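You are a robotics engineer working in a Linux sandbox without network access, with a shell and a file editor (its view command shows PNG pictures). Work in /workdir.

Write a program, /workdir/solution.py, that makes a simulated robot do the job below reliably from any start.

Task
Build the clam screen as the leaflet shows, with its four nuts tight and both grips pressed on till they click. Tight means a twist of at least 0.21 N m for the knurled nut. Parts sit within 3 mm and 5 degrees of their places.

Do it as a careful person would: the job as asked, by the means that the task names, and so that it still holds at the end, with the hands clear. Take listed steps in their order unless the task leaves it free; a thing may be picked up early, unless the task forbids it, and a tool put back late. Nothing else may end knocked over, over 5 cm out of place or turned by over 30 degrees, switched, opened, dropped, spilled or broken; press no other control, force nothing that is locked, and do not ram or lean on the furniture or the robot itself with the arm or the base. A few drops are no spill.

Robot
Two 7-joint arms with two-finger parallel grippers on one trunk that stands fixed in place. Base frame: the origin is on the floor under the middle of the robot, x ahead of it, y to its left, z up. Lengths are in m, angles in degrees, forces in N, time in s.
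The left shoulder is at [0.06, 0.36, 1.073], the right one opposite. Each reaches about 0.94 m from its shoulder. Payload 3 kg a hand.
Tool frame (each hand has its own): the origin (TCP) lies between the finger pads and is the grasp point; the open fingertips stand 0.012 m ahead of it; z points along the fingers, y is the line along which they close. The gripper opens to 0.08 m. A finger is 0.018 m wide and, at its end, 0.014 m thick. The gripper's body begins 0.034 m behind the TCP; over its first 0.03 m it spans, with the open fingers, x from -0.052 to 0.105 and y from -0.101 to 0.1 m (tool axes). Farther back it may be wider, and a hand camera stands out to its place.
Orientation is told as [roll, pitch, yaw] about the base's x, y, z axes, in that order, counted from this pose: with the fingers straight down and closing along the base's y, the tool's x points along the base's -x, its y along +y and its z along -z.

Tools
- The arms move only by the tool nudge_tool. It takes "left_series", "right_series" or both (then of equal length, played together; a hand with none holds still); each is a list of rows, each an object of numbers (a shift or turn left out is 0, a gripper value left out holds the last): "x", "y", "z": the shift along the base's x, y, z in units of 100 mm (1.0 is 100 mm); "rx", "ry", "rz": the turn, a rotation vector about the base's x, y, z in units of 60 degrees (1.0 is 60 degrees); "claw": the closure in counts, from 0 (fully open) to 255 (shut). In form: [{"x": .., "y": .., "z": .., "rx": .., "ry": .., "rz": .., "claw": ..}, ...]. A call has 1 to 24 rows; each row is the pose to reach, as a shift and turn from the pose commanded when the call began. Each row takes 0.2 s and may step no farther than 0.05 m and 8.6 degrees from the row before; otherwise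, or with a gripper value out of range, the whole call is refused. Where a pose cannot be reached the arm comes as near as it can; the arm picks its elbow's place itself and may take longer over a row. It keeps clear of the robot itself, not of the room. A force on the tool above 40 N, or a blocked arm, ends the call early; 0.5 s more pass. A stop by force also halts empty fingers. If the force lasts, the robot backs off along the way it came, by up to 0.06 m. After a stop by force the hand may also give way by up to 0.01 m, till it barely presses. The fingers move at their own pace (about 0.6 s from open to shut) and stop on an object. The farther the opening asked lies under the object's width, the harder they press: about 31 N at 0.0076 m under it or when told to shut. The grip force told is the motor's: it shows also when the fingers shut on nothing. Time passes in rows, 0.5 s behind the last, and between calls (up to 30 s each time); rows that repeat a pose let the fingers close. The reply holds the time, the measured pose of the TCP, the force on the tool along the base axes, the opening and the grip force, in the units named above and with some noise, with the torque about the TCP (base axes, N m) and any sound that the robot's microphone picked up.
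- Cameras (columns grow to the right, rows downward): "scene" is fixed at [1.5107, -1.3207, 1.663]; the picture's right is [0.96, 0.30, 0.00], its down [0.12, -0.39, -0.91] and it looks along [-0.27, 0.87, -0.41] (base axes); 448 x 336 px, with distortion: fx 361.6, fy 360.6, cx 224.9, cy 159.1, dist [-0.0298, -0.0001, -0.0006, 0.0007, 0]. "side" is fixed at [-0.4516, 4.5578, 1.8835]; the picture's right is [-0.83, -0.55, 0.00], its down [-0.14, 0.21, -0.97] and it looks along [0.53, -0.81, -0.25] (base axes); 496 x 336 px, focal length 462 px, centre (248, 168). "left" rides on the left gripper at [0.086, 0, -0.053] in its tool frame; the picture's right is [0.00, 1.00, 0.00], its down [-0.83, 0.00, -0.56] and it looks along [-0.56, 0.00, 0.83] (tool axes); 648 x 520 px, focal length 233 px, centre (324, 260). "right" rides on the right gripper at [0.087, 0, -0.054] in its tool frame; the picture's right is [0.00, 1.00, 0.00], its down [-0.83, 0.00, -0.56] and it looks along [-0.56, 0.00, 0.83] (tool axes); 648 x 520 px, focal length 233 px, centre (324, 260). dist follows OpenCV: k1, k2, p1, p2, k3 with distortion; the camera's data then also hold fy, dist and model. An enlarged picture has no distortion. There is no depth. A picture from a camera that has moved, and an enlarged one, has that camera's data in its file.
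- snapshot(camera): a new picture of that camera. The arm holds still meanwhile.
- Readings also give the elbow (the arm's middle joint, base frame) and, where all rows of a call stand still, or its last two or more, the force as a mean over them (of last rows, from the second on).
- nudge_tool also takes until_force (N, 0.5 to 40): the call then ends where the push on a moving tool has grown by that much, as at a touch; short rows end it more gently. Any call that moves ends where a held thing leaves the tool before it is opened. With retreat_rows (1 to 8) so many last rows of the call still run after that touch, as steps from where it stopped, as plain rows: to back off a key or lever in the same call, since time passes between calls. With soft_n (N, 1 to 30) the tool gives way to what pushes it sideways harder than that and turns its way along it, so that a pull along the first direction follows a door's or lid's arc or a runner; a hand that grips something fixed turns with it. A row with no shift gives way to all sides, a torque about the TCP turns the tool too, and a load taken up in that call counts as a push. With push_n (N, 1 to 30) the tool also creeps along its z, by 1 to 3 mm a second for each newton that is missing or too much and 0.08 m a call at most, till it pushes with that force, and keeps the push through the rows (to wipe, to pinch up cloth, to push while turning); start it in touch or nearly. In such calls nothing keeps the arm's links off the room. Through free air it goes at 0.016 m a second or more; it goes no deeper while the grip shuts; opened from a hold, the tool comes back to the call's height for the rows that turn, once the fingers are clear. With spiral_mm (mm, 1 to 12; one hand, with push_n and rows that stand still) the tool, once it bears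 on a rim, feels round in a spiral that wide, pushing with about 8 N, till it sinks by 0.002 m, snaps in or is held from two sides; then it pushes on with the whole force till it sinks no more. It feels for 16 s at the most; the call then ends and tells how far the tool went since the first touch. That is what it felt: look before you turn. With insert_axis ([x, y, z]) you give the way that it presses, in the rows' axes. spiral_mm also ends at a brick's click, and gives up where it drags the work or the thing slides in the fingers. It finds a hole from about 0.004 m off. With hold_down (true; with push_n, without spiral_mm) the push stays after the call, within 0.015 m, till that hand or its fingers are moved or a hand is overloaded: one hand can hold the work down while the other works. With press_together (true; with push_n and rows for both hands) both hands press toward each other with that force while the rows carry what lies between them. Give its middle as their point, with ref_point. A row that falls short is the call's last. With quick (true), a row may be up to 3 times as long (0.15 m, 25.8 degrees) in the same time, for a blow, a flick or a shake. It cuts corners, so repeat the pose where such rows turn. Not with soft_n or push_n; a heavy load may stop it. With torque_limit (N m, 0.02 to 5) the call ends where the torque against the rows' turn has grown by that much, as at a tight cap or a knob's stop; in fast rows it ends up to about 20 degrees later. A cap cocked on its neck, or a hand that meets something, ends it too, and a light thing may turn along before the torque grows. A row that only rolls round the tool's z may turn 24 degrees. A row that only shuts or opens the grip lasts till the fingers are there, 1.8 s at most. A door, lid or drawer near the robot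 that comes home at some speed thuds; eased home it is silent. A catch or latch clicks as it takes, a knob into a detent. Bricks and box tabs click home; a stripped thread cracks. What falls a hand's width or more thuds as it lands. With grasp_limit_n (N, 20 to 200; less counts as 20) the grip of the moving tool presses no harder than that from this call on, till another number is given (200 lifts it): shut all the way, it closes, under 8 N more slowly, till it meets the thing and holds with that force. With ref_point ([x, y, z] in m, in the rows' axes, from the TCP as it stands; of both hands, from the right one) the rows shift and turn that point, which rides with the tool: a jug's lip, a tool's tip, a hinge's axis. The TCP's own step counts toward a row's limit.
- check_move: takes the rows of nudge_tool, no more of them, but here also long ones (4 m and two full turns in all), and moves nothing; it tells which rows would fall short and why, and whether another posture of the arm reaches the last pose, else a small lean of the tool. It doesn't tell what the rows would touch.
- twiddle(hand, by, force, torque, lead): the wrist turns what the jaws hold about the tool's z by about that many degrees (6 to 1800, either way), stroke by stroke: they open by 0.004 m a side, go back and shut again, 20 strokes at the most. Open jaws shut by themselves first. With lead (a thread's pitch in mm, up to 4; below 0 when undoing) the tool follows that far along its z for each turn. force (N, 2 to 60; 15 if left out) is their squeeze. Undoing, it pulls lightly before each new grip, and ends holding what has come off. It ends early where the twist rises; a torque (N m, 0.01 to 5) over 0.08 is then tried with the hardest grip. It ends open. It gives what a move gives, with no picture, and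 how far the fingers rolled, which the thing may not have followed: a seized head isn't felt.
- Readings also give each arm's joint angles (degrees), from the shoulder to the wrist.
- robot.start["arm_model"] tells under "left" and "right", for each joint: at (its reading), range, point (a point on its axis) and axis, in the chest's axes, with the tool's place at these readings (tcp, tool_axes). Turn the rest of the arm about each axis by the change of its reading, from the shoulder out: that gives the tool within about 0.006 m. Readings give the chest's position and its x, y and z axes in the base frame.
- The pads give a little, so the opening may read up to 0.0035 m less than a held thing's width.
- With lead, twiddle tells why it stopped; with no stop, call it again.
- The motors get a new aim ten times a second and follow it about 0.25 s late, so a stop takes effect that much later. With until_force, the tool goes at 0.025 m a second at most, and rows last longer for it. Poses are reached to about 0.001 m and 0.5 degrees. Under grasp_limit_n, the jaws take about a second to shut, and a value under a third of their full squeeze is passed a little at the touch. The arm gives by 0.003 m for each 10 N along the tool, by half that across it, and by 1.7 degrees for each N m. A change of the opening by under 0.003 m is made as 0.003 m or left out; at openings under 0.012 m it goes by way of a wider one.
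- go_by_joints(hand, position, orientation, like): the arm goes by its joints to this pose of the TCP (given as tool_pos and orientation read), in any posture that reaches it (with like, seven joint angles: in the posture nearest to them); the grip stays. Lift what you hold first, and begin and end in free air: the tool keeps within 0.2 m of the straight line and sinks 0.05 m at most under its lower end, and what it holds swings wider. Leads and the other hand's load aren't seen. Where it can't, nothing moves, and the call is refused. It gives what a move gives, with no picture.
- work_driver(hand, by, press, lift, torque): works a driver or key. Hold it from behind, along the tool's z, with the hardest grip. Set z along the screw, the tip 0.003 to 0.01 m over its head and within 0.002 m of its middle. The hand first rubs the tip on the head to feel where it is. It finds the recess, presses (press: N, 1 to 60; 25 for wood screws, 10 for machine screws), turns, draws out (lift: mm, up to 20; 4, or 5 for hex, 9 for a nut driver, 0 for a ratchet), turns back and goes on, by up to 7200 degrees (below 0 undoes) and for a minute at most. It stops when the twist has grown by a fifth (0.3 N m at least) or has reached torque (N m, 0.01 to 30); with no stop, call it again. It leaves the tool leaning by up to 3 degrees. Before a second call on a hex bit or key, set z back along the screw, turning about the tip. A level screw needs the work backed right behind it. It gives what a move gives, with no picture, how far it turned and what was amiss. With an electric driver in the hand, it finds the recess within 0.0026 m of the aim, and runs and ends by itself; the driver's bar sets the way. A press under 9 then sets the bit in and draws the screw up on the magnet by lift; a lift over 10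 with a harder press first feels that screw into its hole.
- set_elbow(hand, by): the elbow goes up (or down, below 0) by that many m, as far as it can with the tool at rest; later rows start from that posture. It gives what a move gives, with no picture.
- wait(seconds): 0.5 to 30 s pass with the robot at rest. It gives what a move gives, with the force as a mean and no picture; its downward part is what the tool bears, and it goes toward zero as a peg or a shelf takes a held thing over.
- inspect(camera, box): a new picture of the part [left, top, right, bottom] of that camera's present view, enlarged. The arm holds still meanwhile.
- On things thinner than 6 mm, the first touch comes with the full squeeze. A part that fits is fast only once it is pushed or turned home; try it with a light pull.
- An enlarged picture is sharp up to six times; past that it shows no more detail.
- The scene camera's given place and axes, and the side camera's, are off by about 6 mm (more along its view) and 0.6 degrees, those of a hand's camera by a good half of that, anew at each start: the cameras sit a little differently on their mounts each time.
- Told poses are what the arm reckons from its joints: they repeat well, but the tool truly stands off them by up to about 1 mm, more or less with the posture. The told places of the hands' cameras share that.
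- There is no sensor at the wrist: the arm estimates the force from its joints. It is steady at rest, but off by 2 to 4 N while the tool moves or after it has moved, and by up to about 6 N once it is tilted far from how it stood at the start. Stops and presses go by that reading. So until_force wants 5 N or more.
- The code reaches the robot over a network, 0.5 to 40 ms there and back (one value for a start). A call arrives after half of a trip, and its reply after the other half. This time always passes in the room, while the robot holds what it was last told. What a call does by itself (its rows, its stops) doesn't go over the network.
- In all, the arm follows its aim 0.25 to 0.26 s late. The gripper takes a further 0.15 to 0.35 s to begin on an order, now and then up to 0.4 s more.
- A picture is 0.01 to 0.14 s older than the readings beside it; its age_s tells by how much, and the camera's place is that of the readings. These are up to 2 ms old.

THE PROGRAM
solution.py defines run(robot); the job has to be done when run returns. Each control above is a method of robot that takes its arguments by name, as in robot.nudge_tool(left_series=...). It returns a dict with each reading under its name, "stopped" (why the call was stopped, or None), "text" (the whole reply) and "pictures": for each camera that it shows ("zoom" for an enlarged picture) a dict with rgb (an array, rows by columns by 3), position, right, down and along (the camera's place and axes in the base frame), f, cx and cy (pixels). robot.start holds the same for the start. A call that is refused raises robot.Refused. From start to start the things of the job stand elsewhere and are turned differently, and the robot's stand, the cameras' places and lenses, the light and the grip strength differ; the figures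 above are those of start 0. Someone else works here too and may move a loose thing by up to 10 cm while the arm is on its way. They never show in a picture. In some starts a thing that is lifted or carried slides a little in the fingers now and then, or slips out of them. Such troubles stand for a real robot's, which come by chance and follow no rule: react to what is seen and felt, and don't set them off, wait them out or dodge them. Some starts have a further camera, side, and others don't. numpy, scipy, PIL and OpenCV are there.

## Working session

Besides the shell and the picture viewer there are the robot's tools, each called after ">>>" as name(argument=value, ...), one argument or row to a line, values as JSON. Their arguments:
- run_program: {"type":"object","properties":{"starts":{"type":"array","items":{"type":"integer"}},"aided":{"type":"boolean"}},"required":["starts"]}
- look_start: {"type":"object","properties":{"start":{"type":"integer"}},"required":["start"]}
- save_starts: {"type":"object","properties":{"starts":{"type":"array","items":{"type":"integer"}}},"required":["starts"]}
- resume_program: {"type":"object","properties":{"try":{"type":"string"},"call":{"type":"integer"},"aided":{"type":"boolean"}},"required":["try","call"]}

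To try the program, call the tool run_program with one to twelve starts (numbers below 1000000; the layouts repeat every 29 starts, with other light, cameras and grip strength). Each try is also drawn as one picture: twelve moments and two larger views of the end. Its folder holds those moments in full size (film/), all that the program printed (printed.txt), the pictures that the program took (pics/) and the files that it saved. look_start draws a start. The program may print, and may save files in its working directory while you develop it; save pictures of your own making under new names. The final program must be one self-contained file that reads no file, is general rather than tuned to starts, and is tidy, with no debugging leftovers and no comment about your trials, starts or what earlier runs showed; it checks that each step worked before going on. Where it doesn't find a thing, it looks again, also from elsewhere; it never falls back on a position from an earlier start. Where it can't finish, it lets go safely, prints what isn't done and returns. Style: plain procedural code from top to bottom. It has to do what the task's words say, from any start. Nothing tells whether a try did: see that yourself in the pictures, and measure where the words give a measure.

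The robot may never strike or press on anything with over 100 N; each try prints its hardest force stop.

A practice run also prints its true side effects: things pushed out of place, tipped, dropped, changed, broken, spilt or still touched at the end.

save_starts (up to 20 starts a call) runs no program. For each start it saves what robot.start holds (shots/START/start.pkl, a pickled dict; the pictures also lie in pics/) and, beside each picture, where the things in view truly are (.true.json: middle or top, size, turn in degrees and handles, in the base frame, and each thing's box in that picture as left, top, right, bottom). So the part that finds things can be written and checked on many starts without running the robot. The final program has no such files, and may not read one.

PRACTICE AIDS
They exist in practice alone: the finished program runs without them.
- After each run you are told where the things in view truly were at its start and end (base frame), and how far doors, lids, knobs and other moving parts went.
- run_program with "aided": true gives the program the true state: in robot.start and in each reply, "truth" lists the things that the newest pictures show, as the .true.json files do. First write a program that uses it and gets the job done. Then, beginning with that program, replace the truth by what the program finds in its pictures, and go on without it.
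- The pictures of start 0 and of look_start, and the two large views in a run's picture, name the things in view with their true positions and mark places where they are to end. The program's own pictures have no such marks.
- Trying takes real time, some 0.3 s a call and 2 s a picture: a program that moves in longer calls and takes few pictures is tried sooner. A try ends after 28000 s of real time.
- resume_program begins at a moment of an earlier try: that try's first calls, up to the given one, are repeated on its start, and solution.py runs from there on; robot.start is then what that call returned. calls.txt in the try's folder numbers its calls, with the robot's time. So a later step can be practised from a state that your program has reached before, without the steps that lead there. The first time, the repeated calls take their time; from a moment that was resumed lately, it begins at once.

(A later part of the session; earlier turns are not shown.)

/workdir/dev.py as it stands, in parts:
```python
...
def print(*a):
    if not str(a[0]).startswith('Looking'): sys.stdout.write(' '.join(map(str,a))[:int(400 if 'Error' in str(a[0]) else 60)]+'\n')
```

View /workdir/runs/067_start1533/film.png

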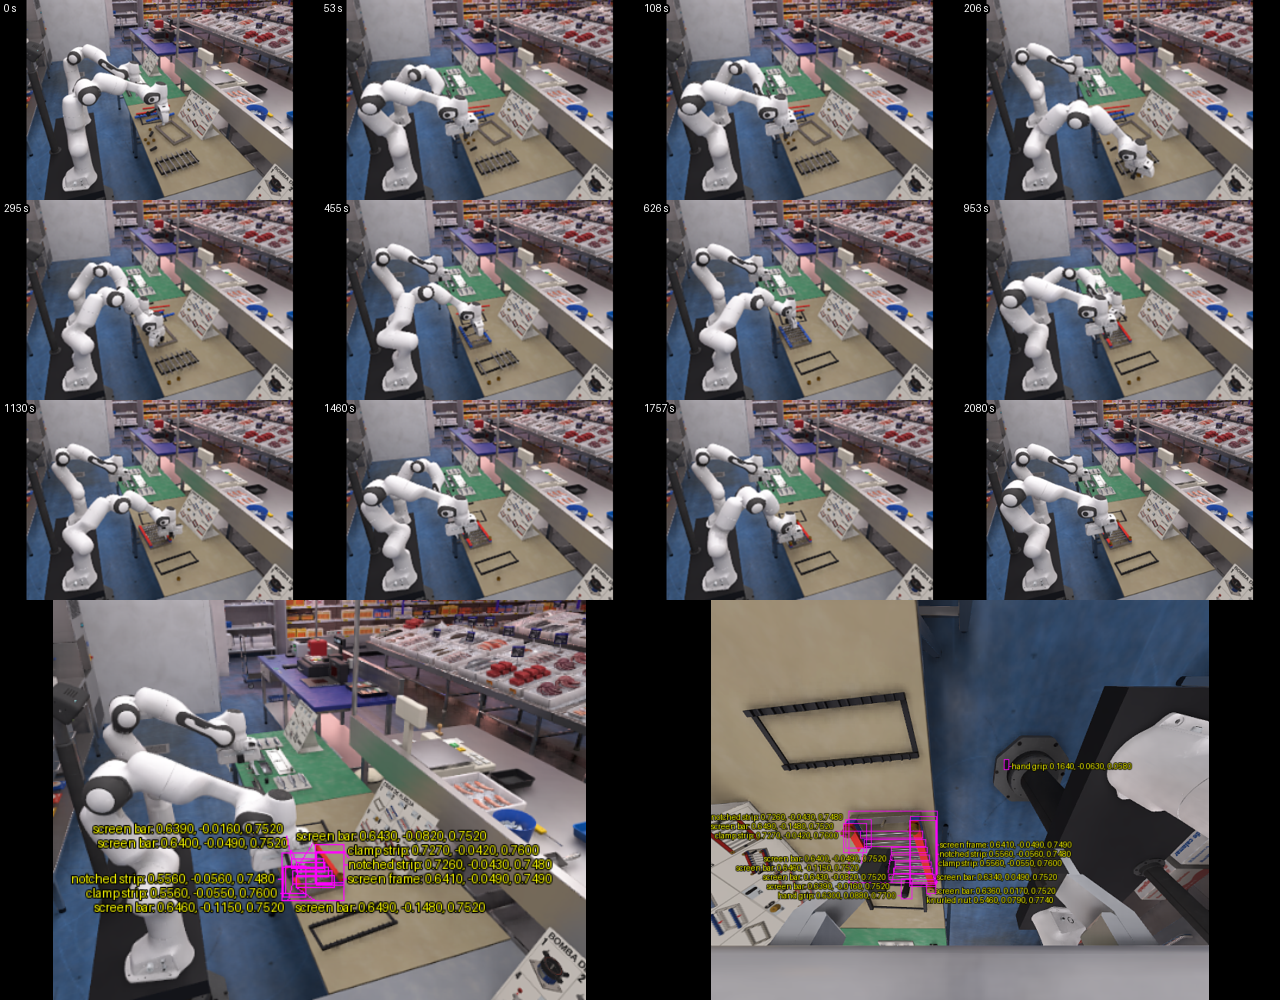

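View /tmp/ends.png

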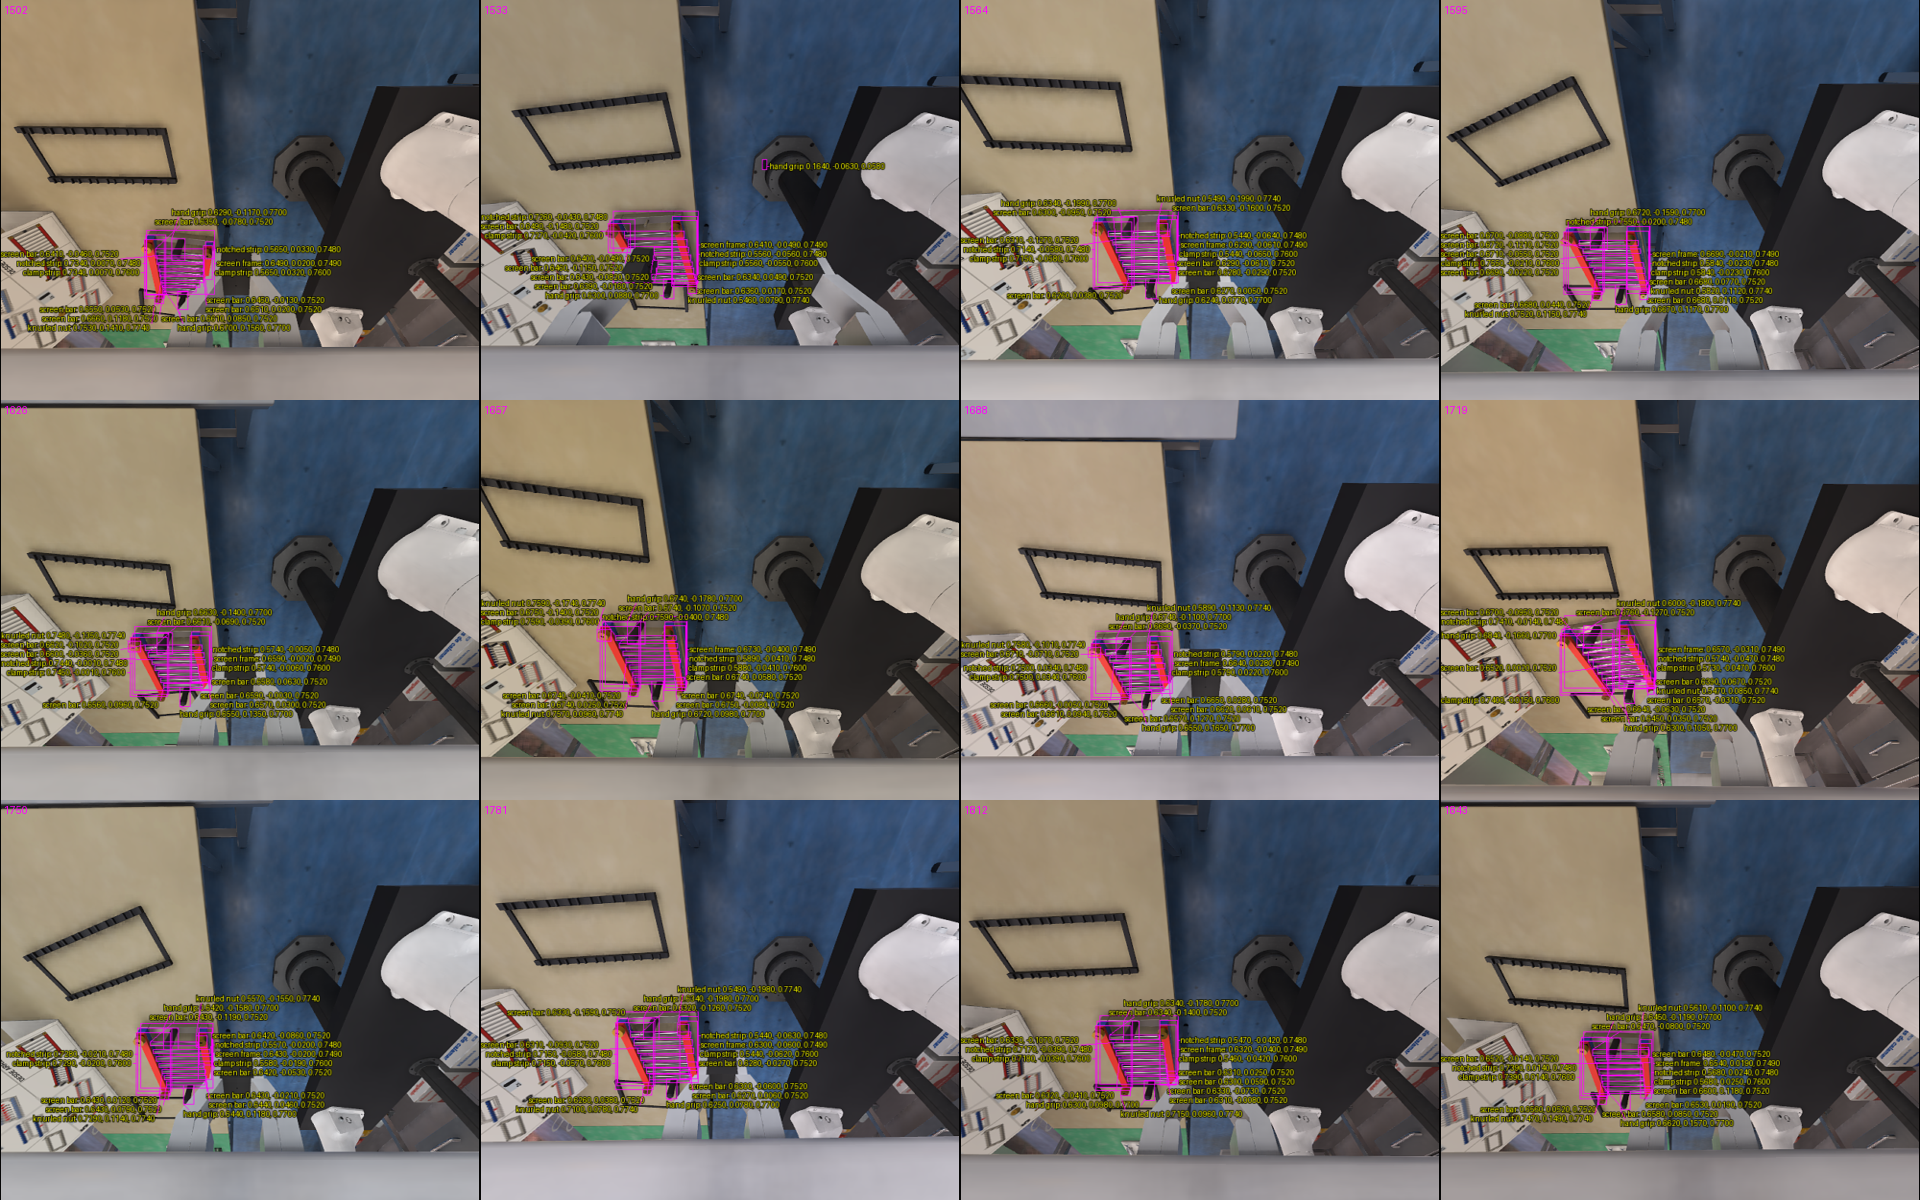

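```bash
cd /workdir && md5sum solution.py final_v13.py && wc -l solution.py && python3 -c "import ast;ast.parse(open('solution.py').read());print('parses')" && grep -nE "open\(|pickle|truth|imwrite|\.save\(" solution.py | head
```

```text
96b4a06a67cd526640f18c29062c14f8  solution.py
96b4a06a67cd526640f18c29062c14f8  final_v13.py
2050 solution.py
parses
```

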